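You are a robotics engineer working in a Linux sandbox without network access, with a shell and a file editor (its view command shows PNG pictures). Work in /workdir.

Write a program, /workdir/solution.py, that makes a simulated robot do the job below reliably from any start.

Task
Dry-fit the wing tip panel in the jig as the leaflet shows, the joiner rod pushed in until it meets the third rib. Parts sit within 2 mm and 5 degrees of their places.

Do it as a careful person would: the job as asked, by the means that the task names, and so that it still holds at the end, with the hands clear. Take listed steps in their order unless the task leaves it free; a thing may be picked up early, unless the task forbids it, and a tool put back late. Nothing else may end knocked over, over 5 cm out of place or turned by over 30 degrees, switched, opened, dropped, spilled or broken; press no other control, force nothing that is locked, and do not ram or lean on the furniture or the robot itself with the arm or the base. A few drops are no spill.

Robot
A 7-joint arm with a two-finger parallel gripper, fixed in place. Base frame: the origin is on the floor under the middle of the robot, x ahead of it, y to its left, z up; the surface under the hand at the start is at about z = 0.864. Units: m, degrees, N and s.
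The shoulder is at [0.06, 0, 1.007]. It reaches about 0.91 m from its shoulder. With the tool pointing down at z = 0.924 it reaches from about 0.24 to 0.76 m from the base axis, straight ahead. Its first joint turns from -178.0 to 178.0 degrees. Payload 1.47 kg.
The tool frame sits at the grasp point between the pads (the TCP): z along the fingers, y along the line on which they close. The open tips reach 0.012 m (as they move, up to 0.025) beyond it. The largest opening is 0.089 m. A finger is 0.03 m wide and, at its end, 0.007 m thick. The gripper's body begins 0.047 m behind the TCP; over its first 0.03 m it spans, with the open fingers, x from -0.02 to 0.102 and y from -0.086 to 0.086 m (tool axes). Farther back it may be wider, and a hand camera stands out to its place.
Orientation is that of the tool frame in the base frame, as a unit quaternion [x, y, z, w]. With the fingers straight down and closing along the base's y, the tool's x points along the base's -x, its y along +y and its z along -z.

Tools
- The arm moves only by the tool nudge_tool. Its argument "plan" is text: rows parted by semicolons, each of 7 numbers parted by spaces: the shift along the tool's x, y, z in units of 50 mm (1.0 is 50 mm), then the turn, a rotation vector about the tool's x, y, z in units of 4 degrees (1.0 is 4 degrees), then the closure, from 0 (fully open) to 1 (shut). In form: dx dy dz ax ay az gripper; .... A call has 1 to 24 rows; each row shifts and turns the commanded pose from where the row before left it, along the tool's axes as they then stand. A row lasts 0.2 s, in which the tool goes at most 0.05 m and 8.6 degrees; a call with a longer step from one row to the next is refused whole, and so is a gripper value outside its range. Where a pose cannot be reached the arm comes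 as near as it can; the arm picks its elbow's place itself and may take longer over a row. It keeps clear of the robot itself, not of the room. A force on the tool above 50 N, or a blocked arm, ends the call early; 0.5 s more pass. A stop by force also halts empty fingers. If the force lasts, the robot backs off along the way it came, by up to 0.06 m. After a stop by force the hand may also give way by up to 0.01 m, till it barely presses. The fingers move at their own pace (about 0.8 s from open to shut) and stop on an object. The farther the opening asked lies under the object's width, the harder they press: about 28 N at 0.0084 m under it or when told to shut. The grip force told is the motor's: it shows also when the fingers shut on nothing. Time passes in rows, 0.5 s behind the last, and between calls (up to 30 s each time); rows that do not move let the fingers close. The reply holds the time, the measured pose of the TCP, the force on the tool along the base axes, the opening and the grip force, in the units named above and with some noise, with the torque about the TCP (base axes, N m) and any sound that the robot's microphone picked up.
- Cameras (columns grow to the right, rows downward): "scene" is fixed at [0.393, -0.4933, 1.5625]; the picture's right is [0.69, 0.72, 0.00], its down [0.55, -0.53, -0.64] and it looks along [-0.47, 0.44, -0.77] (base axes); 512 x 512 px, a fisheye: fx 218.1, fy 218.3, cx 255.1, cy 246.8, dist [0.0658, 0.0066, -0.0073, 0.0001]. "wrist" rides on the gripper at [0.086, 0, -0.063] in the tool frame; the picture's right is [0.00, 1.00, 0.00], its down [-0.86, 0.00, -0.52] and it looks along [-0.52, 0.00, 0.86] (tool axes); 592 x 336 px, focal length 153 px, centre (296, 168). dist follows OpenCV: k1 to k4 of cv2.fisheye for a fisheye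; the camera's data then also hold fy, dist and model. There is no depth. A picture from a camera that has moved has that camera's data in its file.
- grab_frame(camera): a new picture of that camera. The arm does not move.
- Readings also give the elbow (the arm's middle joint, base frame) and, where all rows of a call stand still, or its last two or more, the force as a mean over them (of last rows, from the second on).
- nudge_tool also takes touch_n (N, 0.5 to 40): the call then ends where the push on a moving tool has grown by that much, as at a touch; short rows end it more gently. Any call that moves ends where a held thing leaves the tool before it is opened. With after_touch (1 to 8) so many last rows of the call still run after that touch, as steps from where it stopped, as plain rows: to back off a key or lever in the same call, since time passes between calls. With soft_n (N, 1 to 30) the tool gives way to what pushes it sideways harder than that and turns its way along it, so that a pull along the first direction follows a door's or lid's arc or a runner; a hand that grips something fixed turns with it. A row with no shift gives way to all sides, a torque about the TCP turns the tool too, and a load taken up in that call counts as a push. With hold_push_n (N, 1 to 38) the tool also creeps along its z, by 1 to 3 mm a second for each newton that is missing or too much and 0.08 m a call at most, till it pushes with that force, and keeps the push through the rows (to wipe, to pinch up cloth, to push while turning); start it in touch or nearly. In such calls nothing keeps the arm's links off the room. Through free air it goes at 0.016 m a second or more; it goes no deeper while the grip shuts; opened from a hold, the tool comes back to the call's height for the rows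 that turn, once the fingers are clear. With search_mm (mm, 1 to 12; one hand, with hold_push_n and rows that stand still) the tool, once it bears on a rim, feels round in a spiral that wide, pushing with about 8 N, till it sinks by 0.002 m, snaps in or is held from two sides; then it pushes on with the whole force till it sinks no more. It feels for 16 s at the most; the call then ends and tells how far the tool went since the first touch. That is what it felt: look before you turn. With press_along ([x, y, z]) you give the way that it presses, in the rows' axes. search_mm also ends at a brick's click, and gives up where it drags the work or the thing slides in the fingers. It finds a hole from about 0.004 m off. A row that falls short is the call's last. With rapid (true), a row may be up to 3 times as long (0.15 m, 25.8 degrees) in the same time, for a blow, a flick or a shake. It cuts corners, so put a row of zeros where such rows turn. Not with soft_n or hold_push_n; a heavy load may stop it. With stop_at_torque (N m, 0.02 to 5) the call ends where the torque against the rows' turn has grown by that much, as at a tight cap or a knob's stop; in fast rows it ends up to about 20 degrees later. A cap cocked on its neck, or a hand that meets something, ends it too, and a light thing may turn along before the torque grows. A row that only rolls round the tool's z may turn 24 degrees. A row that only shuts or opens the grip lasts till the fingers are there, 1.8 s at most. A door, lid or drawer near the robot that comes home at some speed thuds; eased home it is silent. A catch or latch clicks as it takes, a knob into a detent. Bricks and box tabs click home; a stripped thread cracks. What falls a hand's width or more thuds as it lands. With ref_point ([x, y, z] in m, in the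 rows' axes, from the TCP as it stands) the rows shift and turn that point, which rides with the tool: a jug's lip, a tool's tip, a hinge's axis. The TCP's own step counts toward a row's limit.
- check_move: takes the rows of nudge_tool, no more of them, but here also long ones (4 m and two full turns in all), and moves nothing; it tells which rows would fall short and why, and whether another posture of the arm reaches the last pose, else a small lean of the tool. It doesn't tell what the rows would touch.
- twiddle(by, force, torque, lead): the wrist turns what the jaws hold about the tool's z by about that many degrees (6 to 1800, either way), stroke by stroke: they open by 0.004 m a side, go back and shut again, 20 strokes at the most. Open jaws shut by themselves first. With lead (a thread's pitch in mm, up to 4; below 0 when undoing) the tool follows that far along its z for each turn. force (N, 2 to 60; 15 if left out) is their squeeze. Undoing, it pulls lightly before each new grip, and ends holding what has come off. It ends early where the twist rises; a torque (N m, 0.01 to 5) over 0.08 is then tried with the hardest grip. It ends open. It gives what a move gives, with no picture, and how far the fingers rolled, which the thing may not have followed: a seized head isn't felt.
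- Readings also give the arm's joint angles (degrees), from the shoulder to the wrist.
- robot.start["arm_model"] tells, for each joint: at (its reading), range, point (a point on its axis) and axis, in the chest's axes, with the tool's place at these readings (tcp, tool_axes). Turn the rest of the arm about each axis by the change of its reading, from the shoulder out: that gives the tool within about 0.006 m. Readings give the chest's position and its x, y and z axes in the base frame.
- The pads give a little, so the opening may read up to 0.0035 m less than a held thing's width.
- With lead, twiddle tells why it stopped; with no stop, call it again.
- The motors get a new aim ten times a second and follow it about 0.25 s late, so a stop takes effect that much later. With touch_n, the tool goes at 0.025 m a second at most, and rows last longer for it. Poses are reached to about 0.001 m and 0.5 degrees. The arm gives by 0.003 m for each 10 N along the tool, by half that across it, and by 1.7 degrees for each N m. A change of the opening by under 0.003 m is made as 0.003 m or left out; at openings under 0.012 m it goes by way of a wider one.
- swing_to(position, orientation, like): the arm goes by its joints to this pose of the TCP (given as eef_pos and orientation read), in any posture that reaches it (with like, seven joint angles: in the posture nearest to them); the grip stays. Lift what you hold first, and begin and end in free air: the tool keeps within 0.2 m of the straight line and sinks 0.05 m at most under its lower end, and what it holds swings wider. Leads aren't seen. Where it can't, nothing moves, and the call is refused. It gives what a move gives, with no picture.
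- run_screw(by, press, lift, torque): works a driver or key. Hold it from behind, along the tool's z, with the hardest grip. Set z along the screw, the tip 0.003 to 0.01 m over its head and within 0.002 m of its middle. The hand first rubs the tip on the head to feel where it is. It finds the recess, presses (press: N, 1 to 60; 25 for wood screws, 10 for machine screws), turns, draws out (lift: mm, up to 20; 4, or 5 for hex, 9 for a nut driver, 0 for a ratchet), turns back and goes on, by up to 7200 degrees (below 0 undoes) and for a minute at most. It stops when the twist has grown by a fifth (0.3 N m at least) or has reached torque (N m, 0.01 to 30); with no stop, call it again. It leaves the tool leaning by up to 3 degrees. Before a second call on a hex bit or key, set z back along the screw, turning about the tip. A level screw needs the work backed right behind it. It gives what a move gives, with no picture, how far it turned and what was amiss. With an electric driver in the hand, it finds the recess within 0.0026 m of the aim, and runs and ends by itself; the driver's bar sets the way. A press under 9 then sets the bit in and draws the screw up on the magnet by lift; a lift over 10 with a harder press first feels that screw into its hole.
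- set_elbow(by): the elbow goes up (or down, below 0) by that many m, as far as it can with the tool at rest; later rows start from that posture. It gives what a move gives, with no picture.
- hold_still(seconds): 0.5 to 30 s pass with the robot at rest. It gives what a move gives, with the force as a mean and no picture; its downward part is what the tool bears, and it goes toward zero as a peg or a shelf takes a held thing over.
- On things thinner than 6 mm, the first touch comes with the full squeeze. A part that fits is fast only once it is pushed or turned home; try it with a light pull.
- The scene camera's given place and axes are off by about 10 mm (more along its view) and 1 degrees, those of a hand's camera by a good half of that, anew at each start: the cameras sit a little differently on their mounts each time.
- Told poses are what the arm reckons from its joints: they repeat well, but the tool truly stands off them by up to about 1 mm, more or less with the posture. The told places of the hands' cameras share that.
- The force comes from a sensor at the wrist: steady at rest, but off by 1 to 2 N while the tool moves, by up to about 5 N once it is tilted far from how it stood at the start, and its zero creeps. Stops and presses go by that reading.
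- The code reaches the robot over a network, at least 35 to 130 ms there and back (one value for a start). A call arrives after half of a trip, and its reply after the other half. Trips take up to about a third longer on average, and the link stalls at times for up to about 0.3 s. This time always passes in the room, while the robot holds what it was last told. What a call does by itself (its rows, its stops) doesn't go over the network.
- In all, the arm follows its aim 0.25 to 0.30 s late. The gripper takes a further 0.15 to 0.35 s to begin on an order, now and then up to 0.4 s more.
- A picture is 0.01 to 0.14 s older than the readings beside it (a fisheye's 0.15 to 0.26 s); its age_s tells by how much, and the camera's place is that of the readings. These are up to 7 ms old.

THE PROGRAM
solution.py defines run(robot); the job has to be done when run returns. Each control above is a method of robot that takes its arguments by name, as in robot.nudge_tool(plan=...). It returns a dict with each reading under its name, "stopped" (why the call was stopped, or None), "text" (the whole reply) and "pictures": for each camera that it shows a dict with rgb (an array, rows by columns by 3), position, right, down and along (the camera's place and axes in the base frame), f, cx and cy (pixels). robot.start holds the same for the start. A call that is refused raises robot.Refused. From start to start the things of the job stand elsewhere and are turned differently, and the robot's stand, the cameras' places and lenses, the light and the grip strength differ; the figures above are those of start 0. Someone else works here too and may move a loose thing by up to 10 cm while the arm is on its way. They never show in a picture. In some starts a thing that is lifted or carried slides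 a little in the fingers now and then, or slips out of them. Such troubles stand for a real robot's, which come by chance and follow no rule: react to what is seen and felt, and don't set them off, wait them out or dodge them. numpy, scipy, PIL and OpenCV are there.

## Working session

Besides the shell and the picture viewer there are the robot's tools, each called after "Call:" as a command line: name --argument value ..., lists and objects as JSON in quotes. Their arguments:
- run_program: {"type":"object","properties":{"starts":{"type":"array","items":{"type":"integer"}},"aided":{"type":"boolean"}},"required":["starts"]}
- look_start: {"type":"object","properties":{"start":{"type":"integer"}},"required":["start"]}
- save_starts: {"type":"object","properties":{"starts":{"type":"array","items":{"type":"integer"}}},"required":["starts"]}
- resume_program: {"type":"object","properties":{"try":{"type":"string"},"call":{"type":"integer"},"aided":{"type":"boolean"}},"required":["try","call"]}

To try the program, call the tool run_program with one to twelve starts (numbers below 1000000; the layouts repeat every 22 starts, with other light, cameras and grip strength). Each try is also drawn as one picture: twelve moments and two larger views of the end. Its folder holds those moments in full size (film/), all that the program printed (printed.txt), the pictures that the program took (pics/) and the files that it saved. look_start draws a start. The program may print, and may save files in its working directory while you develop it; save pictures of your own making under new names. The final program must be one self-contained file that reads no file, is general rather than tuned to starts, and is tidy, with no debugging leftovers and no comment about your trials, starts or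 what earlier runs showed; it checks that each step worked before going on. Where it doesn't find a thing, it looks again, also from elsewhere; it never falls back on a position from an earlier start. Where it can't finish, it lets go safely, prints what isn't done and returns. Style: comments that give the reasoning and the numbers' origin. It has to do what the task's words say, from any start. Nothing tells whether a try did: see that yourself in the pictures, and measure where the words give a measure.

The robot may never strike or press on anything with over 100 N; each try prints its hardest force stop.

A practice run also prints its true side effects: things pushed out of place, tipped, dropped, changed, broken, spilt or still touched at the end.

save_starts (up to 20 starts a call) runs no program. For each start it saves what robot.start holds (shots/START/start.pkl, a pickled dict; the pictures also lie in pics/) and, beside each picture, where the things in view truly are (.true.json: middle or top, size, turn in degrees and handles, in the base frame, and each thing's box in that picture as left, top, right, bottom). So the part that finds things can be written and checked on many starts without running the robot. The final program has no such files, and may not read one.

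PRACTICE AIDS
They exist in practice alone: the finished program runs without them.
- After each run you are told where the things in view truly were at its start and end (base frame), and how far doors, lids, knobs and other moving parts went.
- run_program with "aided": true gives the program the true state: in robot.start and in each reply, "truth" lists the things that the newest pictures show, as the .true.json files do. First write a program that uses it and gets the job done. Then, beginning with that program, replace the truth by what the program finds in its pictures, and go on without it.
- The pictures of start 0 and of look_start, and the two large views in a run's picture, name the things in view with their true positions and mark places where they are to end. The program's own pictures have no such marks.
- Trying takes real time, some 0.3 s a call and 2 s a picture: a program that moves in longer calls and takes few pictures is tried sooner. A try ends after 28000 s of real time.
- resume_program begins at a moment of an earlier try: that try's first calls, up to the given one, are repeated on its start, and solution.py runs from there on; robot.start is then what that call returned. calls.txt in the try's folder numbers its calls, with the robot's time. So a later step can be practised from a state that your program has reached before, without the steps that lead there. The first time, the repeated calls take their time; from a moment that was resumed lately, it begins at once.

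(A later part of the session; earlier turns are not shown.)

```bash
cd /workdir; cat src/60_fit.py src/70_run.py
```

```text
    # ------------------------------------------------------------ setting parts into the jig

    def present(self, place, height):
        """Holds the part over its place and measures how it lies in the hand. Gives the view from there and the jig
        as that view has it: the arm's small errors change with its posture, and cancel within one picture."""
        arm, shape = self.arm, self.arm.part.shape
        # Only the tail's end tells how a rib or the block lies lengthwise, so that is held over the white plan.
        tailed = shape in (RIB, TIP_BLOCK)
        arm.travel(leaning(above(self.jig @ frame(0, -25 * tailed) @ place, height) @ inv(arm.held)), self.bench + CLEAR)
        view, body = arm.look(), [Body(shape, arm.held)]
        rough = fit([view], view.hand, body, (4, 0, 0, 0, 0, 0), reaches=(7, 3)).pose if tailed else view.hand
        seen = fit([view], rough, body, (1, 0.4, 0.4, 0.3, 0.4, 0.3))
        arm.held = inv(view.hand) @ seen.pose @ arm.held
        others = [Body(shape, view.hand @ arm.held), *placed(self.jig, self.fitted)]
        jig = fit([view], self.jig, alone(JIG), (1, 1, 0.5, 0.1, 0.1, 0.3), others).pose
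        print('   in hand', untwist(inv(view.hand) @ seen.pose), seen.support, arm.opening, 'jig', untwist(inv(self.jig) @ jig))  #D
        return view, level(jig, self.jig[2, 3])

    def sweep(self, about, move):
        """Bears lightly on what is in the way and slides to and fro, so that an edge drops into its gap. Move is a shift
        and turn in the frame about. The hand ends midway between the walls that it meets; tells whether it met two."""
        arm, start, walls = self.arm, above(self.arm.aim, -1), []
        arm.follow([start])
        for side in (1, -1, 1):
            end = about @ twist(side * move) @ inv(about) @ start
            if arm.follow([between(arm.aim, end, share) for share in (0.25, 0.5, 0.75, 1)], touch_n=4):
                # A stop takes the downward push off as well.
                walls.append(arm.aim)
                start = above(start, -0.7)
                arm.follow([above(arm.aim, -0.7)])
            if len(walls) == 2 or (side < 0 and not walls):
                break
        ends = walls or [start]
        arm.follow([between(arm.aim, between(ends[0], ends[-1], 0.5), share) for share in (0.5, 1)])
        print('      sweep', move, [np.round(untwist(inv(about) @ wall @ inv(start) @ about) @ move / norm(move), 1) for wall in walls], about[:3, :3].T @ arm.force)  #D
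        return len(walls) == 2

    def seat(self, goal, held, moves, within, probe=(0, 0, 0), tilt=frame(), beyond=2):
        """Lowers a frame that the hand holds to its goal. Where it stops short, it is swept by one of the moves
        after the other, till the probe point is within that height of its place. Gives the height that is left."""
        arm, force = self.arm, 2
        for move in (*moves, None):
            arm.feel(goal @ level(inv(goal) @ arm.aim @ held, -beyond) @ tilt @ inv(held), force, 3)
            height = carry(inv(goal) @ arm.pose @ held, probe)[2] - probe[2]
            print('    down', bool(arm.reply['stopped']), round(height, 1), untwist(inv(goal) @ arm.pose @ held), goal[:3, :3].T @ arm.force)  #D
            if height < within or move is None:
                return height
            # Between two walls the part is in its gap, and a firmer push overcomes their friction.
            force = 4 if self.sweep(goal, move) else 2

    def press(self, point, moves):
        """Feels with the shut fingertips how far a part's top stands over that point of the jig. A part that stands
        proud is rubbed to and fro, so that it slides off whatever it rides on. The hand leans, so only the
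        tips' edge on the robot's side bears."""
        arm, spot = self.arm, self.jig @ frame(*point)
        hand = leaning(spot @ frame(0, 7, -tip_height(0), 180), spot @ frame(yaw=90), least=12)
        arm.set_opening(0)
        arm.travel(leaning(above(hand, 14)), self.bench + CLEAR)
        print('   press', point)  #D
        height = self.seat(spot, inv(hand) @ spot, moves, 1, beyond=5)
        self.withdraw()
        return height

    # Each put_ method brings the held part to its place and tells whether it went in far enough to be let go.

    def put_spar(self, place):
        arm = self.arm
        goal = self.present(place, 30)[1] @ place
        # The root post is taller than the stop at the tip, so the spar can be run up to it first.
        arm.go(goal @ frame(3, 0, 30) @ inv(arm.held))
        arm.feel(goal @ frame(3, 0, 17) @ inv(arm.held), 2)
        arm.feel(goal @ frame(-4, 0, 17) @ inv(arm.held), 1.5)
        print('    post', untwist(inv(goal) @ arm.pose @ arm.held))  #D
        arm.follow([goal @ frame((inv(goal) @ arm.pose @ arm.held)[0, 3] + 0.6, 0, 17) @ inv(arm.held)])
        return self.seat(goal, arm.held, [2 * ALONG, 2 * ACROSS, 3 * ALONG, 3 * ACROSS], 3) < 5.5

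    def put_edge(self, place):
        arm = self.arm
        # Front edge first: tilted like that it comes down behind the front guides with its tail still high.
        tilt = frame(0, -11.5, 2.2, roll=7) @ frame(0, 13)
        jig = self.present(place @ tilt, 12)[1]
        arm.go(above(jig @ place @ tilt, 10) @ inv(arm.held))
        height = self.seat(jig @ place @ level(tilt), arm.held, [2.5 * ALONG] * 2, 1, tilt=frame(roll=7))
        arm.feel(jig @ frame(0, -5) @ inv(jig) @ arm.aim, 4)
        print('    guides', untwist(inv(jig @ place @ level(tilt)) @ arm.pose @ arm.held), jig[:3, :3].T @ arm.force)  #D
        return height < 8

    def put_rib(self, place):
        arm, station = self.arm, place[0, 3]
        view, jig = self.present(place, 37)
        # Spar and trailing edge have some play, so the rib is aimed at slot and notch as they lie.
        others = [Body(RIB, view.hand @ arm.held), Body(JIG, jig), *placed(jig, self.fitted[2:])]
        spar, edge = (fit([view], jig @ body.pose, alone(body.shape), (0.6, 0.3, 0.2, 0.2, 0.05, 0.15), others)
                      for body in self.fitted[:2])
        slot, notch = carry(inv(jig) @ spar.pose, [station, 0, 0]), carry(inv(jig) @ edge.pose, [station, -10, 0])
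        print('   slot', slot - [station, SPAR_Y, 0], spar.support, 'notch', notch - [station, 62.3, 0], edge.support)  #D
        goal = jig @ frame(*slot[:2], 0, -np.degrees(np.arctan2(*(notch - slot)[:2])))
        held = arm.held @ frame(0, SPAR_Y - RIB_Y)
        # The tail is kept up till the slot is on the spar: dragged to and fro it would tip the trailing edge over.
        raised = frame(roll=2.5)
        arm.go(above(goal, 37) @ raised @ inv(held))
        height = self.seat(goal, held, [2.5 * ACROSS, 2 * ALONG, 2.5 * ACROSS, 3.5 * ALONG, 5 * ACROSS], 5.5, tilt=raised)
        if height >= 5.5:
            # A rib that has slid down in the fingers reads too high; but on the spar it is held from both sides.
            if not self.sweep(goal, 3 * ACROSS):
                return False
            held = above(held, 1 - height)
        self.seat(goal, held, [1.5 * ROUND, 2.5 * ROUND], 5, probe=(0, 97, 0))
        return True

    def put_block(self, place):
        arm = self.arm
        goal = self.present(frame(2) @ place, 34)[1] @ place @ frame(0, SPAR_Y - RIB_Y)
        held = arm.held @ frame(0, SPAR_Y - RIB_Y)
        # It passes the last rib's crown at a distance, and closes up to it over the spar.
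        arm.go(goal @ frame(2, 0, 34) @ inv(held))
        arm.feel(goal @ frame(2, 0, 23) @ inv(held), 2)
        arm.feel(goal @ frame(0, 0, 21) @ inv(held), 2)
        # One finger comes down on that rib, which leaves the block to slide the rest of the way.
        rest = 27 - inv(held)[2, 3]
        height = self.seat(goal, held, [2 * ACROSS, 1.5 * ALONG, 3 * ACROSS, 1.5 * ROUND, 2.5 * ALONG], rest + 1.2)
        arm.follow([above(arm.aim, 1)])
        return height < 14

    def put_stick(self, place):
        arm = self.arm
        goal = self.present(place, 22)[1] @ place
        arm.go(above(goal, 14) @ inv(arm.held))
        return self.seat(goal, arm.held, [2 * ACROSS, 2.5 * ALONG, ROUND, 3 * ACROSS], 2) < 4

    def thread(self, tip, face, lever):
        """Feeds the rod's tip through the bore in the rib with that face, pecking round its rim if need be.
        For that the rod swivels about a point that far behind the face. Tells whether it got through."""
        arm = self.arm
        line = arm.aim @ tip @ frame(face - (inv(self.jig) @ arm.aim @ tip)[0, 3])
        for peck in range(30):
            y, z = 0.45 * np.sqrt(peck) * np.array([np.cos(2.4 * peck), np.sin(2.4 * peck)])      # a sunflower's spiral
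            aside = line @ frame(-lever) @ frame(yaw=np.degrees(y / lever), pitch=-np.degrees(z / lever)) @ frame(lever)
            arm.follow(arm.way_to(aside @ frame(-3) @ inv(tip), 5))
            arm.touch(aside @ frame(7) @ inv(tip), 2, 5)
            print('    peck', round(y, 1), round(z, 1), six(inv(self.jig) @ arm.pose @ tip) - [face, 0, 0, 0, 0, 0], self.jig[:3, :3].T @ arm.force)  #D
            if (inv(self.jig) @ arm.pose @ tip)[0, 3] > face + 4:
                self.ease()
                return True
        return False

    def ease(self):
        """The ribs are loose, and a rod that is fed too high lifts them. So it is let down onto the bore's floor."""
        self.arm.feel(above(self.arm.aim, -3), 1, 1)
        print('    eased', bool(self.arm.reply['stopped']), six(inv(self.jig) @ self.arm.pose), self.jig[:3, :3].T @ self.arm.force)  #D

    def shift_along(self, distance):
        """The aim, moved along the jig toward the tip."""
        return self.jig @ frame(distance) @ inv(self.jig) @ self.arm.aim

    def put_rod(self, place):
        """Feeds the rod through the two bored ribs, as far as the hand can go beside the root post."""
        arm, jig = self.arm, self.jig
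        # The rod is round, so the hand can lean about it to reach the far end of the jig.
        high = jig @ frame(-136, BORE[0], 25)
        tip = inv(leaning(high @ inv(arm.held @ frame(65)), high @ frame(yaw=90))) @ high
        arm.travel(high @ inv(tip), self.bench + CLEAR)
        # The camera cannot tell how high the tip is in the hand; a touch on the plan can.
        touched = arm.touch(above(high, -28) @ inv(tip), 1.2, 2)
        error = (inv(jig) @ arm.pose @ tip)[2, 3] - 5
        print('    plan', touched, error, jig[:3, :3].T @ arm.force)  #D
        if touched and error < 9:
            # Between the pads the rod can only have slid or tipped along the fingers.
            tip = frame(z=-error / arm.pose[2, 2]) @ tip
            arm.go(jig @ frame(-136, *BORE) @ inv(tip), 5)
            if self.thread(tip, STATIONS[0] - 1.5, 128):
                arm.touch(arm.aim @ tip @ frame(STATIONS[1] - 6 - (inv(jig) @ arm.aim @ tip)[0, 3]) @ inv(tip), 3, 5)
                self.ease()
                if self.thread(tip, STATIONS[1] - 1.5, 50):
                    arm.touch(self.shift_along(-180 - (inv(jig) @ arm.pose)[0, 3]), 3, 5)
                    print('    fed', six(inv(jig) @ arm.pose @ tip), jig[:3, :3].T @ arm.force)  #D
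                    return True
        arm.follow(arm.way_to(self.shift_along(-136 - (inv(jig) @ arm.pose @ tip)[0, 3]), 3))
        return False

    def push_rod(self, place):
        """Pushes the rod home with the side of the shut fingers. Gives how far its end stands out beyond its place."""
        arm, end = self.arm, self.jig @ place @ frame(-65)
        # The fingers come down behind the end of a rod that has only just entered the second bore.
        pusher = leaning(end @ frame(-72, 4, -6), end @ frame(-72, 0, 0, 90))
        arm.grip(0)
        arm.travel(pusher, self.bench + CLEAR)
        for force in (3, 6):
            arm.touch(end @ frame(62) @ inv(end) @ pusher, force, 5)
            # With the rod against the third rib, the finger's middle reads 14.1 mm from the place of the rod's end.
            proud = -(inv(end) @ arm.pose)[0, 3] - 14.1
            print('    pushed', proud, self.jig[:3, :3].T @ arm.force)  #D
            if proud < 1.2:
                break
        arm.follow(arm.way_to(self.shift_along(-12), 6))
        self.withdraw()
        return proud

    # ------------------------------------------------------------ the steps

    def fetch(self, part):
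        """If the tip block could not be taken by its crown where it lay, it is set down and taken afresh."""
        self.pick(part)
        if part is BLOCK and norm(untwist(self.arm.held @ BLOCK.grip)) > 4:
            self.stow()
            self.pick(part)

    def insert(self, step):
        """Puts the held part in and lets go; tells whether it went in. Let go too high, it would fall over."""
        try:
            seated = step.put(self, step.place)
        except Trouble:
            seated = False
        if seated:
            self.release(step.part.width + step.part.play)
        else:
            print('    GAVE UP')  #D
            self.withdraw()
        return seated

    def standing_out(self, step):
        """By how much the part is felt to stand out of its place, at each of its marks. Pressing drives it home."""
        heights = [self.press(*mark) for mark in step.marks] or [self.push_rod(step.place)]
        print('   heights', np.round(heights, 1))  #D
        return np.array(heights)

    def install(self, step):
        """Fetches a part, puts it in and feels whether it is home. One that is not is taken out and put in again.
        Tells whether it went in at the first go."""
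        part, place, proud = step.part, self.jig @ step.place, None
        for attempt in range(9):
            try:
                if self.arm.part:
                    # It did not go in. Every other time it is taken back for a fresh grip.
                    if attempt % 2 == 0:
                        self.stow()
                        self.fetch(part)
                elif proud is None:
                    self.fetch(part)
                elif part is JOINER_ROD and min(proud) > 0:
                    break                # lifting it would pull the ribs out
                elif min(proud) <= -3.5 or not self.take(part, above(place, np.mean(proud))):
                    self.recover(part, place)
                    self.fetch(part)
                proud = self.standing_out(step) if self.insert(step) else None
            except Dropped as drop:
                print('DROPPED', drop)  #D
                self.withdraw()
                self.recover(part, drop.pose)
                proud = None
            if proud is not None and is_home(proud):
                self.fitted.append(Body(part.shape, step.place))
                return attempt == 0
        raise Trouble(f"the {part.name} does not go into its place")

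    def press_again(self, steps, marks):
        """Presses parts home once more, the last one first, at so many of their marks."""
        for step in reversed(steps):
            if not is_home([self.press(*mark) for mark in step.marks[:marks]]):
                raise Trouble(f"the {step.part.name} has come out of its place")

    def stand_back(self):
        """Takes the hand well clear, to where its camera shows the whole panel."""
        self.arm.travel(leaning(frame(*self.jig[:2, 3], self.bench + 200, bearing(self.jig)) @ frame(-50)), self.bench + CLEAR)

    def let_go(self):
        """Ends safely: what the hand holds goes back onto its stand, or else is set down where it is."""
        arm = self.arm
        try:
            self.withdraw()
            if arm.part:
                self.stow()
        except (Trouble, Dropped, arm.robot.Refused):
            self.set_aside()


def is_home(proud):
    """Seated parts read from 1.7 mm low to 0.3 mm high, and what rides on something reads 3 mm or more."""
    return -3.5 < min(proud) and max(proud) < 1.5


# A step of the leaflet: the part, its place in the jig, how it is put in, and the marks at which it is pressed.
# A mark is a point on the part's top and the ways to rub it there.
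Step = namedtuple("Step", "part place put marks")


def both_ends(y, z, *moves):
    return [((x, y, z), moves) for x in (-100, 100)]


def leaflet(job):
    """The steps in their order. Which rib goes where is told when their turn comes."""
    yield Step(MAIN_SPAR, frame(0, SPAR_Y), Job.put_spar, both_ends(-39.5, 17.4, 2 * ALONG))
    yield Step(EDGE, frame(0, 72.2), Job.put_edge, both_ends(75, 3.7, 2.5 * ACROSS, 2.5 * ALONG))
    for rib, x in zip(job.sort_ribs(), STATIONS):
        yield Step(rib, frame(x, RIB_Y), Job.put_rib, [((x, 45, 11.7), [1.5 * ALONG, 2.5 * ALONG, 4 * ALONG]), ((x, -28, 26.9), [ACROSS])])
    yield Step(BLOCK, frame(137.3, RIB_Y), Job.put_block,
               [((145, -28, 26.9), [2 * ALONG, 2 * ROUND, 2 * ACROSS]), ((145, 45, 11.7), [1.5 * ALONG])])
    yield Step(NOSE, frame(-10.5, -74, 13.5), Job.put_stick, both_ends(-78, 15.6, 2 * ACROSS, 2 * ALONG))
    yield Step(CAP, frame(-10.5, SPAR_Y, 21), Job.put_stick, both_ends(-40, 26.6, 2 * ACROSS, 2 * ALONG))
    yield Step(JOINER_ROD, frame(STATIONS[2] - 1.5 - 65, *BORE), Job.put_rod, [])


def run(robot):
    job, done = Job(robot), []
    try:
        job.survey()
        for step in leaflet(job):
            # Pulling a part out again or feeding the rod may lift the others, and pressing the dowel rocks the ribs on
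            # their round chins. The spar is not pressed again: it lies under the ribs and goes down with them.
            if not job.install(step):
                job.press_again(done[1:], marks=2)
            elif step.part in (NOSE, JOINER_ROD):
                job.press_again(done[1:], marks=1)
            done.append(step)
        job.stand_back()
        print("The panel is dry-fitted, with the joiner rod against the third rib.")
    except (Trouble, robot.Refused) as trouble:
        left = [part.name for part in PARTS if not any(step.part is part for step in done)]
        print(f"Not done: {trouble}. Not fitted: {', '.join(left) or 'nothing'}.")
        try:
            job.let_go()
        except (Trouble, robot.Refused) as trouble:
            print(f"The hand could not be brought clear: {trouble}.")
```

```bash
cd /workdir; cat src/10_geometry.py src/20_kit.py src/40_arm.py
```

```text
"""Dry-fits a model wing's tip panel in its jig, in the order of the leaflet.

Lengths are in mm and angles in degrees; a pose is a 4 x 4 matrix with its z axis up.
"""
from collections import namedtuple
from contextlib import suppress
from functools import cached_property
from itertools import product

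import cv2
import numpy as np
from numpy.linalg import inv, norm
from scipy.spatial.transform import Rotation


class Trouble(Exception):
    """A step did not work out; the text says what was seen or felt."""


class Dropped(Exception):
    """A part has left the fingers; pose tells where it was when that was noticed."""

    def __init__(self, part, pose):
        super().__init__(f"the {part.name} slipped out of the fingers")
        self.pose = pose


# ---------------------------------------------------------------- poses

def frame(x=0.0, y=0.0, z=0.0, yaw=0.0, pitch=0.0, roll=0.0):
    pose = np.eye(4)
    pose[:3, :3] = Rotation.from_euler("ZYX", [yaw, pitch, roll], degrees=True).as_matrix()
    pose[:3, 3] = x, y, z
    return pose


def twist(six):
    """The pose for a shift and a rotation vector."""
    pose = np.eye(4)
    pose[:3, :3] = Rotation.from_rotvec(six[3:], degrees=True).as_matrix()
    pose[:3, 3] = six[:3]
    return pose


def untwist(pose):
    return np.r_[pose[:3, 3], Rotation.from_matrix(pose[:3, :3]).as_rotvec(degrees=True)]


def between(start, end, share):
    return start @ twist(share * untwist(inv(start) @ end))


def carry(pose, points):
    return np.asarray(points, float) @ pose[:3, :3].T + pose[:3, 3]


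def angles(pose):
    """Yaw, pitch and roll, as frame takes them."""
    return Rotation.from_matrix(pose[:3, :3]).as_euler("ZYX", degrees=True)


def level(pose, z=None):
    """The same place and heading without any tilt."""
    return frame(pose[0, 3], pose[1, 3], pose[2, 3] if z is None else z, angles(pose)[0])


def wrap(angle):
    return (angle + 180) % 360 - 180


# ---------------------------------------------------------------- solids

class Prism:
    """An outline drawn out along one axis. The outline is given in the two axes that follow
    that one (y z, z x or x y); the far cap may slope along the outline's second axis."""

    def __init__(self, outline, axis, low, high, slope=0.0):
        flat = np.array(outline, float)
        after = np.roll(flat, -1, axis=0)
        if np.sum(flat[:, 0] * after[:, 1] - flat[:, 1] * after[:, 0]) < 0:
            flat = flat[::-1]
        self.outline, self.low, self.high, self.slope = flat, low, high, slope
        self.sides = np.roll(flat, -1, axis=0) - flat
        self.order = [(axis + 1) % 3, (axis + 2) % 3, axis]

        count = len(flat)
        near = np.c_[flat, np.full(count, low)]
        far = np.c_[flat, high + slope * flat[:, 1]]
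        out = np.c_[self.sides[:, 1], -self.sides[:, 0], np.zeros(count)]
        out /= norm(out, axis=1, keepdims=True)
        under, over = np.tile([0, 0, -1.0], (count, 1)), np.tile([0, -slope, 1.0], (count, 1))
        # An edge is its two ends and the normals of the two faces that meet in it.
        edges = np.vstack([np.stack([near, np.roll(near, -1, axis=0), out, under], axis=1),
                           np.stack([far, np.roll(far, -1, axis=0), out, over], axis=1),
                           np.stack([near, far, out, np.roll(out, 1, axis=0)], axis=1)])
        self.edges = edges[..., np.argsort(self.order)]
        self.bounds = np.array([near.min(axis=0), far.max(axis=0)])

    def blocks(self, starts, ways):
        """Which of these rays pass through the solid."""
        starts, ways = starts[:, self.order], ways[:, self.order] + 1e-12
        spans = (self.bounds[:, None] - starts) / ways
        near = np.flatnonzero(np.maximum(spans.min(axis=0).max(axis=1), 0) < spans.max(axis=0).min(axis=1))
        blocked = np.zeros(len(starts), bool)
        if len(near):
            start, way = starts[near, None], ways[near, None]
            gap = self.outline - start[..., :2]
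            across = way[..., 0] * self.sides[:, 1] - way[..., 1] * self.sides[:, 0] + 1e-12
            run = (gap[..., 0] * self.sides[:, 1] - gap[..., 1] * self.sides[:, 0]) / across
            share = (gap[..., 0] * way[..., 1] - gap[..., 1] * way[..., 0]) / across
            wall = (share >= 0) & (share < 1)
            hit = start + run[..., None] * way
            between = (hit[..., 2] > self.low) & (hit[..., 2] < self.high + self.slope * hit[..., 1])
            blocked[near] = (wall & between & (run > 0)).any(axis=1)
            # A cap is met inside the outline if an odd number of walls lies beyond that point.
            for height, slope in ((self.low, 0.0), (self.high, self.slope)):
                cap = (height + slope * start[..., 1] - start[..., 2]) / (way[..., 2] - slope * way[..., 1])
                blocked[near] |= (cap[:, 0] > 0) & ((wall & (run > cap)).sum(axis=1) % 2 == 1)
        return blocked


def box(x0, x1, y0, y1, z0, z1):
    return Prism([(x0, y0), (x1, y0), (x1, y1), (x0, y1)], 2, z0, z1)


def round_bar(length, diameter):
    turn = np.radians(np.arange(0, 360, 15))
    return Prism(diameter / 2 * np.c_[np.cos(turn), np.sin(turn)], 0, -length / 2, length / 2)


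def points_on(shape):
    """Points along all edges, at most 3 mm apart."""
    edges = np.vstack([prism.edges for prism in shape])
    return np.vstack([np.linspace(start, end, int(norm(end - start) / 3) + 2) for start, end in edges[:, :2]])


def core_of(shape):
    """The frame in the middle of a shape, with x along its length."""
    low, high = points_on(shape).min(axis=0), points_on(shape).max(axis=0)
    return frame(*(low + high) / 2, 90 * np.argmax(high - low))


def size_of(shape):
    """Length, width and height."""
    return np.ptp(carry(inv(core_of(shape)), points_on(shape)), axis=0)


DEBUG = []  #D
# A shape is a list of prisms; a body is a shape at a pose.
Body = namedtuple("Body", "shape pose")


def alone(shape):
    return [Body(shape, np.eye(4))]


def placed(pose, bodies):
    return [Body(body.shape, pose @ body.pose) for body in bodies]


# ---------------------------------------------------------------- the kit
# All sizes were measured in close pictures of the parts. The jig's frame has its origin in the
# middle of the plan, x from root to tip and y from the leading to the trailing edge.

BENCH_Z = 864.0                  # the task's figure; the fingertips feel for the true height
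BOARD = 16.3                     # the plan lies this far over the bench
FRONT_EDGE = -100.0              # of the board under the plan
LEDGE = 140.0                    # from here back, the ledge that bears the leaflet may overhang the bench
CLEAR = 75.0                     # at this height over the bench a held part passes over the finished panel
STATIONS = (-125, -75, -25, 25, 75, 125)
SPAR_Y = -35.0
RIB_Y = -10.0                    # a rib's middle; its slot is 25 ahead of that
BORE = (-11.0, 12.3)             # y and z of the holes for the rod


def clamp_jaw(x, side):
    section = [(1.8, 0), (11, 0), (11, 8.8), (3.3, 8.8), (1.8, 6.8)]
    return Prism([(SPAR_Y + side * y, z) for y, z in section], 0, x - 8, x + 8)


JIG = [box(-165, 165, -95, 95, -0.01, 0),
       box(-159.3, -148.1, -42.8, -27.2, 0, 25.7), box(-159.3, -148.1, -80.8, -67.2, 0, 17.7),
       box(-159.3, -148.1, 63.1, 79, 0, 4.5),
       box(148.1, 159.3, 29.1, 79, 0, 4.5), box(148.1, 159.3, -64.9, -23, 0, 9.7)]
for _x in (-100, 0, 100):
    JIG += [clamp_jaw(_x, 1), clamp_jaw(_x, -1),
            box(_x - 8, _x + 8, 52.1, 58.6, 0, 3.4), box(_x - 15, _x + 15, 85.6, 94.8, 0, 4.4)]
BUILDING_BOARD = [box(-170, 170, FRONT_EDGE, 100, -BOARD, -0.3)]


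def notched(depth_from, depth_to):
    """The six notches along one side of a 295 mm stick, as (x, depth) corners."""
    corners = [(-147.5, depth_from)]
    for x in STATIONS:
        corners += [(x - 1.8, depth_from), (x - 1.8, depth_to), (x + 1.8, depth_to), (x + 1.8, depth_from)]
    return corners + [(147.5, depth_from)]


# Flat parts have their origin in the middle of the underside, round ones on the axis.
SPAR = [Prism([(z, x) for x, z in notched(18, 9)] + [(0, 147.5), (0, -147.5)], 1, -1.5, 1.5)]
TRAILING_EDGE = [Prism(notched(-13, -6.3) + [(147.5, 13), (-147.5, 13)], 2, 0, 4.5, slope=-7 / 26)]
TOP_SPAR = [box(-136.5, 136.5, -3, 3, 0, 6)]
DOWEL = [round_bar(273, 6)]
ROD = [round_bar(130, 10)]

_CHIN = [(-45, 0), (-57, 0.6), (-66, 1.5), (-72.5, 4.6), (-75, 8.9), (-72.5, 12.6), (-67.4, 17)]
_CHEEK = [(-60.6, 20.5), (-55, 22.7), (-47, 24.8), (-38, 26.2), (-28.3, 26.9)]
_BACK = [(-21.7, 27), (-10, 26.4), (0, 25.2), (15, 22.6), (30, 19), (45, 14.8), (60, 10.2)]
RIB = [Prism(_CHIN + [(-67.4, 10.5), (-60.6, 10.5)] + _CHEEK + [(-28.3, 21), (-21.7, 21)] + _BACK
             + [(75, 5), (75, 0), (-23.3, 0), (-23.3, 9), (-26.7, 9), (-26.7, 0)], 0, -1.5, 1.5)]
# The tip block has the ribs' outline and origin, without the notches and the end of the tail.
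TIP_BLOCK = [Prism(_CHIN + _CHEEK + _BACK + [(68, 7.8), (68, 0), (-23.1, 0), (-23.1, 18.5), (-26.9, 18.5), (-26.9, 0)],
                   0, -10, 10)]

# The three grey-blue stands, each with its origin on the bench.
RIB_HOLDER = [box(-90, 90, -64.6, 59.4, 0, 7.7), box(-90, 90, -51, -39, 7.7, 16), box(-90, 90, 29, 41, 7.7, 16)]
STICK_REST = [box(-80, 80, -54, 50, 0, 3), box(-80, -70, -54, 50, 3, 17.6), box(70, 80, -54, 50, 3, 17.6)]
_FORK = [(-17.3, 3), (17.3, 3), (17.3, 18), (5.5, 18), (5.5, 14.6), (-5.5, 14.6), (-5.5, 18), (-17.3, 18)]
ROD_REST = [box(-45.3, 45.3, -17.3, 17.3, 0, 3), Prism(_FORK, 0, -45.3, -35.3), Prism(_FORK, 0, 35.3, 45.3)]

# A stand: its shape, the room that it takes with its parts, the size and height of the patch of colour
# that it makes from above, and how it may be turned against that patch. The tip block lies on the
# bare bench and is its own patch.
Stand = namedtuple("Stand", "name shape extent patch height yaws")
STICKS = Stand("stick rest", STICK_REST, (300, 115), (160, 90), 10, (0, 180))
RIBS = Stand("rib holder", RIB_HOLDER, (185, 155), (175, 120), 10, (0, 180))
JOINER = Stand("joiner rest", ROD_REST, (135, 40), (90, 35), 8, (0,))
BARE = Stand("tip block", [], (25, 155), (140, 20), 20, (90, 270))
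STANDS = [STICKS, RIBS, JOINER, BARE]

# A part: where it lies on its stand, the hand's pose on it, its width between the fingers, and how much
# wider they open for it.
Part = namedtuple("Part", "name shape stand stored grip width play", defaults=[11])
# Sticks are taken 50 mm from the jig's middle, where neither clamps nor ribs are in the way.
MAIN_SPAR = Part("main spar", SPAR, STICKS, frame(0, 0, 10.8), frame(-50, 0, 9.5, 180), 3)
EDGE = Part("trailing edge", TRAILING_EDGE, STICKS, frame(0, 33.9, 17.6), frame(50, 0, -1.2, 180), 26)
NOSE = Part("leading edge dowel", DOWEL, STICKS, frame(0, -46.9, 19.3), frame(roll=12) @ frame(-39.5, 0, -5, 180), 6)
CAP = Part("top spar", TOP_SPAR, STICKS, frame(0, -23.9, 16.2), frame(-39.5, 0, -1, 180), 6)
# Ribs are taken just behind the slot, with the hand leaning 10 degrees to reach the root stations.
HELD_RIBS = [Part(f"rib {slot + 1} of the holder", RIB, RIBS, frame(28 * slot - 70, 0, 8.2),
                  frame(0, 0, 6, 90, -10), 3) for slot in range(6)]
# The block ends up against the last rib, so the fingers may take its crown only.
BLOCK = Part("tip block", TIP_BLOCK, BARE, frame(), frame(0, -22, 20.5, 90), 20, 16)
# The rod is taken behind the fork of its rest, which lets it pass both bores in one grip.
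JOINER_ROD = Part("joiner rod", ROD, JOINER, frame(0, 0, 19.6), frame(-63, 0, -5), 10)
PARTS = [MAIN_SPAR, EDGE, *HELD_RIBS, BLOCK, NOSE, CAP, JOINER_ROD]

# Ways to move a part in search of its seat: along the jig, across it and round the upright.
ALONG, ACROSS, ROUND = np.eye(6)[[0, 1, 5]]


# ---------------------------------------------------------------- moving

SHOULDER = np.array([60.0, 0.0])
FULL_OPENING = 88.8


def bearing(pose):
    """The direction from the shoulder to a pose."""
    x, y = pose[:2, 3] - SHOULDER
    return np.degrees(np.arctan2(y, x))


def wrist_turn(pose):
    """The hand's heading against the arm's; the last joint follows it, and ends at 175 degrees."""
    return wrap(angles(pose)[0] - bearing(pose))


def unwound(hand):
    """The same grip, turned the way round that leaves the wrist most room."""
    return min((hand, hand @ frame(yaw=180)), key=lambda hand: abs(wrist_turn(hand)))


def spare_reach(pose):
    """What is left of the arm's length. By the arm model, the wrist lies 272 mm behind the fingertips
    and 76 mm nearer the shoulder, and upper arm and forearm make 649 mm."""
    up = pose[:3, 2]
    out = pose[:3, 3] + 272 * up - [*SHOULDER, 1007]
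    across = out - (out @ up) * up
    return 649 - norm(out - 76 * across / norm(across))


def leaning(pose, swivel=None, least=0):
    """The pose, tilted back as far as it takes to reach it: about the y axis of the swivel frame,
    or else about the fingertips and straight toward the robot."""
    swivel = frame(*pose[:3, 3], bearing(pose)) if swivel is None else swivel
    for lean in range(least, 36):
        tilted = swivel @ frame(pitch=-lean) @ inv(swivel) @ pose
        if spare_reach(tilted) > 12:
            break
    return tilted


def above(pose, height):
    return frame(z=height) @ pose


class Arm:
    """Moves the hand frame. Rows count from the commanded pose, so that is kept as the aim."""

    def __init__(self, robot):
        self.robot = robot
        self.closure = 0.0
        self.hold(None)
        self.note(robot.start)
        self.aim = self.pose
        self.camera = Camera(robot.start["pictures"]["wrist"], self.pose)

    def note(self, reply):
        tool = np.eye(4)
        tool[:3, :3] = Rotation.from_quat(reply["orientation"]).as_matrix()
        tool[:3, 3] = 1000 * np.array(reply["eef_pos"])
        self.pose = tool @ inv(TOOL)
        self.opening = 1000 * reply["grip_width"]
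        self.force = np.array(reply["contact_force"], float)
        self.torque = np.array(reply["torque"], float)
        self.reply = reply

    def fits(self, width):
        """Whether the fingers have shut on that width. The pads give by up to 0.6 mm, and the ribs differ by as much."""
        return self.closure == 1 and abs(self.opening - width) < 1.5

    def hold(self, part, held=None):
        """From now on the fingers are watched. Held is the part's pose in the hand."""
        self.part, self.held, self.width = part, held, self.opening if part else None

    def check_hold(self):
        if self.part and not self.fits(self.width):
            # A part that has only turned between the pads stops them again; empty fingers run shut.
            part, held = self.part, self.held
            self.hold(None)
            self.grip(0)
            if self.fits(0):
                raise Dropped(part, self.pose @ held)
            self.hold(part, held)

    def look(self):
        picture = self.robot.grab_frame(camera="wrist")["pictures"]["wrist"]
        return View(self.camera, picture, self.pose, self.opening)

    def way_to(self, goal, stride):
        """Poses along the straight line. The wrist turns the way round that avoids its stop, and the
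        lean is carried over apart from that turn, so that it keeps pointing at the robot."""
        start, end = (np.r_[pose[:3, 3], untwist(pose @ inv(level(pose)))[3:], angles(pose)[0]] for pose in (self.aim, goal))
        end[6] = start[6] + wrap(bearing(goal) - bearing(self.aim)) + wrist_turn(goal) - wrist_turn(self.aim)
        count = int(max(norm(end[:3] - start[:3]) / stride, norm(end[3:] - start[3:]) / 8)) + 1
        return [twist(step[:6]) @ frame(yaw=step[6]) for step in np.linspace(start, end, count + 1)[1:]]

    def plan(self, poses):
        rows = []
        for before, after in zip([self.aim, *poses], poses):
            row = untwist(inv(before @ TOOL) @ after @ TOOL) / [50, 50, 50, 4, 4, 4]
            rows.append(" ".join(f"{value:.5f}" for value in (*row, self.closure)))
        return "; ".join(rows)

    def follow(self, poses, **options):
        """Runs through the poses, one row each. Tells why the robot stopped early, if it did."""
        for first in range(0, len(poses), 24):
            some = poses[first:first + 24]
            self.note(self.robot.nudge_tool(plan=self.plan(some), **options))
            if self.reply["stopped"]:
                # After a stop the commanded pose lies on the rows' line, as far along as the hand got.
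                line = (between(*row, share) for row in zip([self.aim, *some], some) for share in np.linspace(-0.5, 1, 25))
                self.aim = min(line, key=lambda pose: norm(untwist(inv(pose) @ self.pose)))
                break
            self.aim = some[-1]
        self.check_hold()
        return self.reply["stopped"]

    def go(self, goal, stride=40):
        """A move through free air. What it misses by tells how far the aim had drifted."""
        for _ in range(2):
            stopped = self.follow(self.way_to(goal, stride))
            miss = untwist(inv(goal) @ self.pose)
            if not stopped and norm(miss[:3]) < 2.5 and norm(miss[3:]) < 1.5:
                return
            if stopped and "force" in stopped:
                break
            self.square_up()
        raise Trouble(f"the arm did not get through ({stopped or 'out of reach'})")

    def swing(self, goal, like=None):
        """A move by the joints, as a rule into the posture with the elbow up and the wrist unwound."""
        tool = goal @ TOOL
        like = like or [bearing(goal), 10, 0, 90, 0, 80, -wrist_turn(goal)]
        self.note(self.robot.swing_to(position=(tool[:3, 3] / 1000).tolist(), like=[float(angle) for angle in like],
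                                      orientation=Rotation.from_matrix(tool[:3, :3]).as_quat().tolist()))
        self.aim = self.pose if self.reply["stopped"] else goal
        self.check_hold()

    def square_up(self):
        """Each touch leaves some doubt about the commanded pose. A swing on the spot sets it anew, where one is allowed."""
        with suppress(self.robot.Refused):
            self.swing(self.pose, self.reply["joint angles"])

    def lift_elbow(self):
        """The elbow drifts aside from move to move, which changes the arm's small errors and at last jams it.
        Where the upper arm has turned right over, only a swing well clear of the bench brings it back."""
        drift = abs(self.reply["joint angles"][2])
        if 20 < drift < 90:
            self.note(self.robot.set_elbow(by=0.2))
            print('   elbow', drift, self.reply["joint angles"][2], norm(untwist(inv(self.aim) @ self.pose)))  #D
        elif drift >= 90 and not self.part:
            aim = self.aim
            self.rise(aim[2, 3] + 100)
            with suppress(self.robot.Refused):
                self.swing(self.aim)
            self.go(aim)
            print('   elbow flipped', drift, self.reply["joint angles"][2])  #D

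    def rise(self, z, stride=40):
        if self.aim[2, 3] < z - 0.5:
            self.go(leaning(above(self.aim, z - self.aim[2, 3])), stride)

    def travel(self, goal, clear):
        """Up to a clear height, across and down; the way up is saved if the hand is over the goal already."""
        if norm((goal - self.aim)[:2, 3]) > 12 or norm(untwist(inv(goal) @ self.aim)[3:]) > 5:
            self.rise(clear)
        self.go(leaning(above(goal, max(min(clear, self.aim[2, 3]) - goal[2, 3], 0))))
        self.lift_elbow()
        if self.aim[2, 3] > goal[2, 3] + 0.5 and self.feel(goal, 6, 20):
            raise Trouble("the hand met something on its way down")

    def feel(self, goal, force, stride=5):
        """Moves till the push has grown by that force; tells whether it met something."""
        return bool(self.follow(self.way_to(goal, stride), touch_n=force))

    def touch(self, goal, force, stride=3):
        """As feel, for a measurement: noise may stop the hand in the air, but hardly twice in one place."""
        for _ in range(8):
            before = self.pose
            if not self.feel(goal, force, stride):
                return False
            if norm((self.pose - before)[:3, 3]) < 1:
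                return True
        return False

    def set_opening(self, opening):
        self.closure = float(np.clip(1 - opening / FULL_OPENING, 0, 1))

    def grip(self, opening):
        """Works the fingers with the arm at rest."""
        self.set_opening(opening)
        self.follow([self.aim] * 3)
```

```bash
cd /workdir; cat src/50_job.py
```

```text
# ---------------------------------------------------------------- the job

class Job:
    def __init__(self, robot):
        self.arm = Arm(robot)
        self.first_view = View(self.arm.camera, robot.start["pictures"]["wrist"], self.arm.pose, self.arm.opening)
        self.jig = None
        self.bench = BENCH_Z
        self.white = None                # the plan's colour in this camera
        self.stands = {}                 # the stands' poses as last seen, by name
        self.waiting = list(PARTS)       # parts that are still on their stands
        self.fitted = []                 # bodies in the jig's frame

    def jig_candidates(self):
        """White patches of the plan's size, from where the arm starts and then from all round."""
        arm, view = self.arm, self.first_view
        for turn in (0, 0, 50, -100, 150, -200):
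            if view is None:
                arm.swing(frame(*SHOULDER, BENCH_Z + 300, bearing(self.first_view.hand) + turn) @ frame(400))
                view = arm.look()
            plane = Map(view, [*SHOULDER, BENCH_Z + BOARD], 900)
            for contrast, pose in plane.patches(paper_white(plane.rgb), 330, 190, count=2):
                if contrast > 0.35 and norm(pose[:2, 3] - SHOULDER) < 750:
                    yield pose
            view = None

    def find_jig(self):
        arm = self.arm
        for rough in self.jig_candidates():
            arm.swing(frame(*rough[:2, 3], rough[2, 3] + 200, bearing(rough)) @ frame(-50))
            view = arm.look()
            plane = Map(view, rough[:3, 3], 330)
            rough = plane.patches(paper_white(plane.rgb), 330, 190)[0][1]
            # The blocks on the plan tell the root end from the tip.
            seen = max((self.spot_jig(view, rough @ frame(yaw=yaw), 3) for yaw in (0, 180)), key=lambda f: f.support)
            if seen.support > 0.55:
                return view, seen.pose
        raise Trouble("the jig is nowhere to be seen")

    def spot_jig(self, view, rough, turn):
        """Till it is measured, the camera may stand up to 15 mm off its told place, so the search is wide."""
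        pose, _ = comb([view], rough, alone(JIG), (24, 24, 15, 0, 0, turn), (2, 2, 3, 1, 1, 1.5))
        return fit([view], pose, alone(JIG), (5, 5, 5, 1, 1, 1), reaches=(3, 2, 1.5, 1.25))

    def survey(self):
        """Finds the jig, feels its height and measures the camera on it."""
        arm = self.arm
        view, rough = self.find_jig()
        views, seen = [view], [rough]
        rough = level(rough, BENCH_Z + BOARD)
        arm.set_opening(0)
        # Turning the hand shows where the camera stands, and moving it along the jig which way it faces.
        for x, y, z, yaw in ((0, -10, 70, 0), (-90, -20, 70, 90), (0, -10, 70, 180), (110, -20, 70, 90), (50, 0, 25, 90)):
            arm.go(leaning(rough @ frame(x, y, z, yaw)))
            view = arm.look()
            found = self.spot_jig(view, seen[-1], 1)
            print('   jig', six(inv(seen[-1]) @ found.pose), found.support)  #D
            if found.support > 0.5:
                views.append(view)
                seen.append(found.pose)
        if len(views) < 5:
            raise Trouble("the jig was lost from sight")
        if not arm.touch(rough @ frame(50, 0, -12, 90), 1.5):
            raise Trouble("the fingertips did not meet the plan")
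        height = arm.pose[2, 3] + tip_height(arm.opening)
        self.jig = level(calibrate(arm.camera, views, seen, height))
        print('   survey', six(self.jig), untwist(inv(arm.camera.told) @ arm.camera.mount))  #D
        self.bench = height - BOARD
        self.white = np.median(Map(views[0], self.jig[:3, 3], 60).rgb, axis=(0, 1))
        arm.rise(height + 60)
        arm.square_up()

    # ------------------------------------------------------------ finding the parts

    def load(self, stand):
        """A stand with the parts that are still on it."""
        bodies = [Body(part.shape, part.stored) for part in self.waiting if part.stand is stand]
        return bodies + (alone(stand.shape) if stand.shape else [])

    def spot(self, view, stand):
        """The two fits by which a view seems most to show that stand, the better first."""
        plane = Map(view, [*view.eye[:2, 3], self.bench + stand.height], 350)
        likeness = (stand_blue if stand.shape else balsa_pale)(plane.rgb / self.white)
        known = [(self.jig, (330, 190))] + [(self.stands[other.name], other.extent) for other in STANDS
                                            if other is not stand and other.name in self.stands]
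        for pose, extent in known:
            likeness[plane.within(pose, extent)] = 0
        found = []
        for contrast, patch in plane.patches(likeness, *stand.patch):
            for yaw in stand.yaws if contrast > 0.12 else ():
                rough = level(patch, self.bench) @ frame(yaw=yaw)
                pose, _ = comb([view], rough, self.load(stand), (36, 30, 0, 0, 0, 12), 2)
                seen = fit([view], pose, self.load(stand), (4, 4, 0.3, 0.1, 0.1, 3), reaches=(3, 2, 1.5, 1.25))
                # The block's outline is plain enough to fit the sticks too, so it has to be pale all over as well.
                colours = likeness[plane.within(seen.pose @ frame(yaw=yaw), stand.patch) & plane.shown]
                if stand.shape or colours.sum() > 0.5 * len(colours):
                    found.append(seen)
        print('   spotted', stand.name, np.round(sorted(seen.support for seen in found), 2))  #D
        return sorted(found, key=lambda seen: -seen.support)[:2]

    def sightings(self, stand):
        """Where a stand may be: where it was seen last, then what shows clearly from places round the jig,
        and at last what showed only faintly. A true sighting has 0.7 or more of its edges, a false one seldom 0.65."""
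        arm, faint = self.arm, []
        spots = [self.jig @ frame(x, y) for x, y in
                 ((0, -190), (270, -90), (-270, -130), (-330, -20), (250, 40), (-150, -220), (150, -220), (-430, -130))]
        if stand.name in self.stands:
            yield self.stands[stand.name]
            spots.insert(0, self.stands.pop(stand.name))
        for spot in spots:
            arm.set_opening(FULL_OPENING)
            arm.travel(leaning(frame(*spot[:2, 3], self.bench + 170, bearing(spot)) @ frame(-50)), self.bench + CLEAR)
            for seen in self.spot(arm.look(), stand):
                if seen.support > 0.68:
                    yield seen.pose
                elif seen.support > 0.5:
                    faint.append(seen)
        yield from [seen.pose for seen in sorted(faint, key=lambda seen: -seen.support)[:5]]

    def grip_on(self, part, pose):
        """The hand's pose on a part. The rod is taken by its nearer end. The tip block may lie any way
        round and far off; it is then taken low, with the camera outward, to be set down again nearer."""
        if part is JOINER_ROD:
            return leaning(max((pose @ frame(yaw=yaw) @ part.grip for yaw in (0, 180)), key=spare_reach))
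        grip = pose @ part.grip
        if part is BLOCK and (spare_reach(grip) < 12 or abs(wrist_turn(grip)) > 150):
            grip = unwound(pose @ frame(0, -10, 14, 90))
        return leaning(grip)

    def which_way(self, rough):
        """Seen along its length the block looks much the same from either end, so it is looked at from the side."""
        arm = self.arm
        arm.set_opening(0)
        arm.travel(leaning(unwound(above(rough, CLEAR))), self.bench + CLEAR)
        view, block = arm.look(), alone(TIP_BLOCK)
        ways = (comb([view], rough @ turn, block, (9, 12, 0, 0, 0, 4), 1.5)[0] for turn in (frame(), frame(0, -7, 0, 180)))
        return max((fit([view], way, block, (3, 3, 1, 0.2, 0.2, 2)) for way in ways), key=lambda seen: seen.support)

    def visit(self, part):
        """Brings the hand over a part's place on its stand. Gives the view from there and the stand's pose in it."""
        arm, load = self.arm, self.load(part.stand)
        for rough in self.sightings(part.stand):
            known = rough is self.stands.get(part.stand.name)
            if part is BLOCK:
                seen = self.which_way(rough)
                print('   flips', seen.support)  #D
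                if seen.support < 0.55:
                    continue
                rough = level(seen.pose, rough[2, 3])
            arm.set_opening(part.width + part.play)
            arm.travel(leaning(above(self.grip_on(part, rough @ part.stored), 45)), self.bench + CLEAR)
            view = arm.look()
            # The search spans more than the 28 mm from slot to slot, by which the holder is easily mistaken.
            pose, _ = comb([view], rough, load, (36, 8, 0, 0, 0, 3), 1)
            stand = fit([view], pose, load, (3, 3, 1, 0.2, 0.2, 1))
            print(part.name, 'stand', six(inv(rough) @ stand.pose), stand.support)  #D
            # An emptied stand has few clear edges, so fewer will do if they lie where they were before.
            if stand.support > (0.42 if known and norm(untwist(inv(rough) @ stand.pose)) < 4 else 0.6):
                self.stands[part.stand.name] = level(stand.pose, rough[2, 3])
                return view, stand.pose
        raise Trouble(f"the {part.stand.name} is nowhere to be seen")

    def in_place(self, views, part, stand):
        """A part as it lies in its place on a stand. It has little play there, except along its length."""
        core = core_of(part.shape)
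        body = [Body(part.shape, inv(core))]
        others = placed(stand, [body for body in self.load(part.stand) if body.pose is not part.stored])
        pose, _ = comb(views, stand @ part.stored @ core, body, (10, 1, 0, 0, 0, 0), 0.5, others)
        seen = fit(views, pose, body, (1, 1, 0.3, 0.2, 0.3, 0.5), others)
        print('   part', six(inv(stand @ part.stored @ core) @ seen.pose), seen.support)  #D
        return Fit(level(seen.pose @ inv(core)), seen.support)

    def sort_ribs(self):
        """The ribs in the order of their stations: the two bored ones, which are dark, come first."""
        view, holder = self.visit(HELD_RIBS[1])
        # Green over red on a rib's back is 0.7 for the dark plywood and 0.8 for balsa, in light or shade.
        back = np.linspace([0, 30, 19], [0, 60, 10.2], 20)
        colours = [np.median(sample(view.image, view.pixels(carry(holder @ rib.stored, back))[None])[0], axis=0) / self.white
                   for rib in HELD_RIBS]
        order = np.argsort([green / red for red, green, _ in colours])
        return [HELD_RIBS[slot] for slot in (*sorted(order[:2]), *sorted(order[2:]))]

    # ------------------------------------------------------------ taking and letting go

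    def close_on(self, grip, opening, beyond=0):
        """Comes down to a grip with the fingers that far apart, and shuts them unless something is in the way."""
        arm = self.arm
        arm.set_opening(opening)
        arm.travel(leaning(above(grip, 28)), self.bench + CLEAR)
        if not arm.feel(above(grip, -beyond), 3) or arm.pose[2, 3] < grip[2, 3] + 2 + beyond:
            arm.grip(0)
        print('   grip', arm.opening, arm.force, six(inv(grip) @ arm.pose))  #D

    def lift(self, part, held):
        arm = self.arm
        arm.hold(part, held)
        arm.go(leaning(above(arm.aim, 25)), 8)
        arm.rise(self.bench + CLEAR)

    def take(self, part, pose):
        """Takes a part that lies at that pose and lifts it clear. Tells whether the fingers got it."""
        arm = self.arm
        grip = self.grip_on(part, pose)
        if part is JOINER_ROD and (inv(pose) @ grip)[0, 3] > 0:
            pose = pose @ frame(yaw=180)
        self.close_on(grip, part.width + part.play)
        if not arm.fits(part.width):
            self.release(part.width + part.play)
            return False
        # The jaws centre the part and square it; its place along and between them stays as it lay.
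        hold = inv(pose) @ arm.pose
        square = frame(yaw=90 * round(angles(hold)[0] / 90))
        hold = inv(square) @ hold
        self.waiting = [other for other in self.waiting if other is not part]
        self.lift(part, inv(square @ frame(hold[0, 3], 0, hold[2, 3], pitch=angles(hold)[1])))
        return True

    def pick(self, part):
        """Fetches a part from its stand. If it is not seen there, or the fingers miss it, it is searched for."""
        for attempt in range(4):
            try:
                view, stand = self.visit(part)
            except Trouble:
                if part is BLOCK:
                    raise
                # The stand may not have been recognised because the part is gone from it.
                self.waiting = [other for other in self.waiting if other is not part]
                view, stand = self.visit(part)
            seen = self.in_place([view], part, stand)
            if self.take(part, seen.pose if seen.support > 0.28 and attempt % 2 == 0 else self.recover(part, seen.pose)):
                return
        raise Trouble(f"the fingers did not get hold of the {part.name}")

    def release(self, opening):
        self.arm.hold(None)
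        self.arm.grip(opening)
        self.withdraw()

    def withdraw(self):
        arm = self.arm
        arm.follow(arm.way_to(above(arm.aim, 25), 10))
        arm.square_up()
        arm.rise(self.bench + CLEAR)
```

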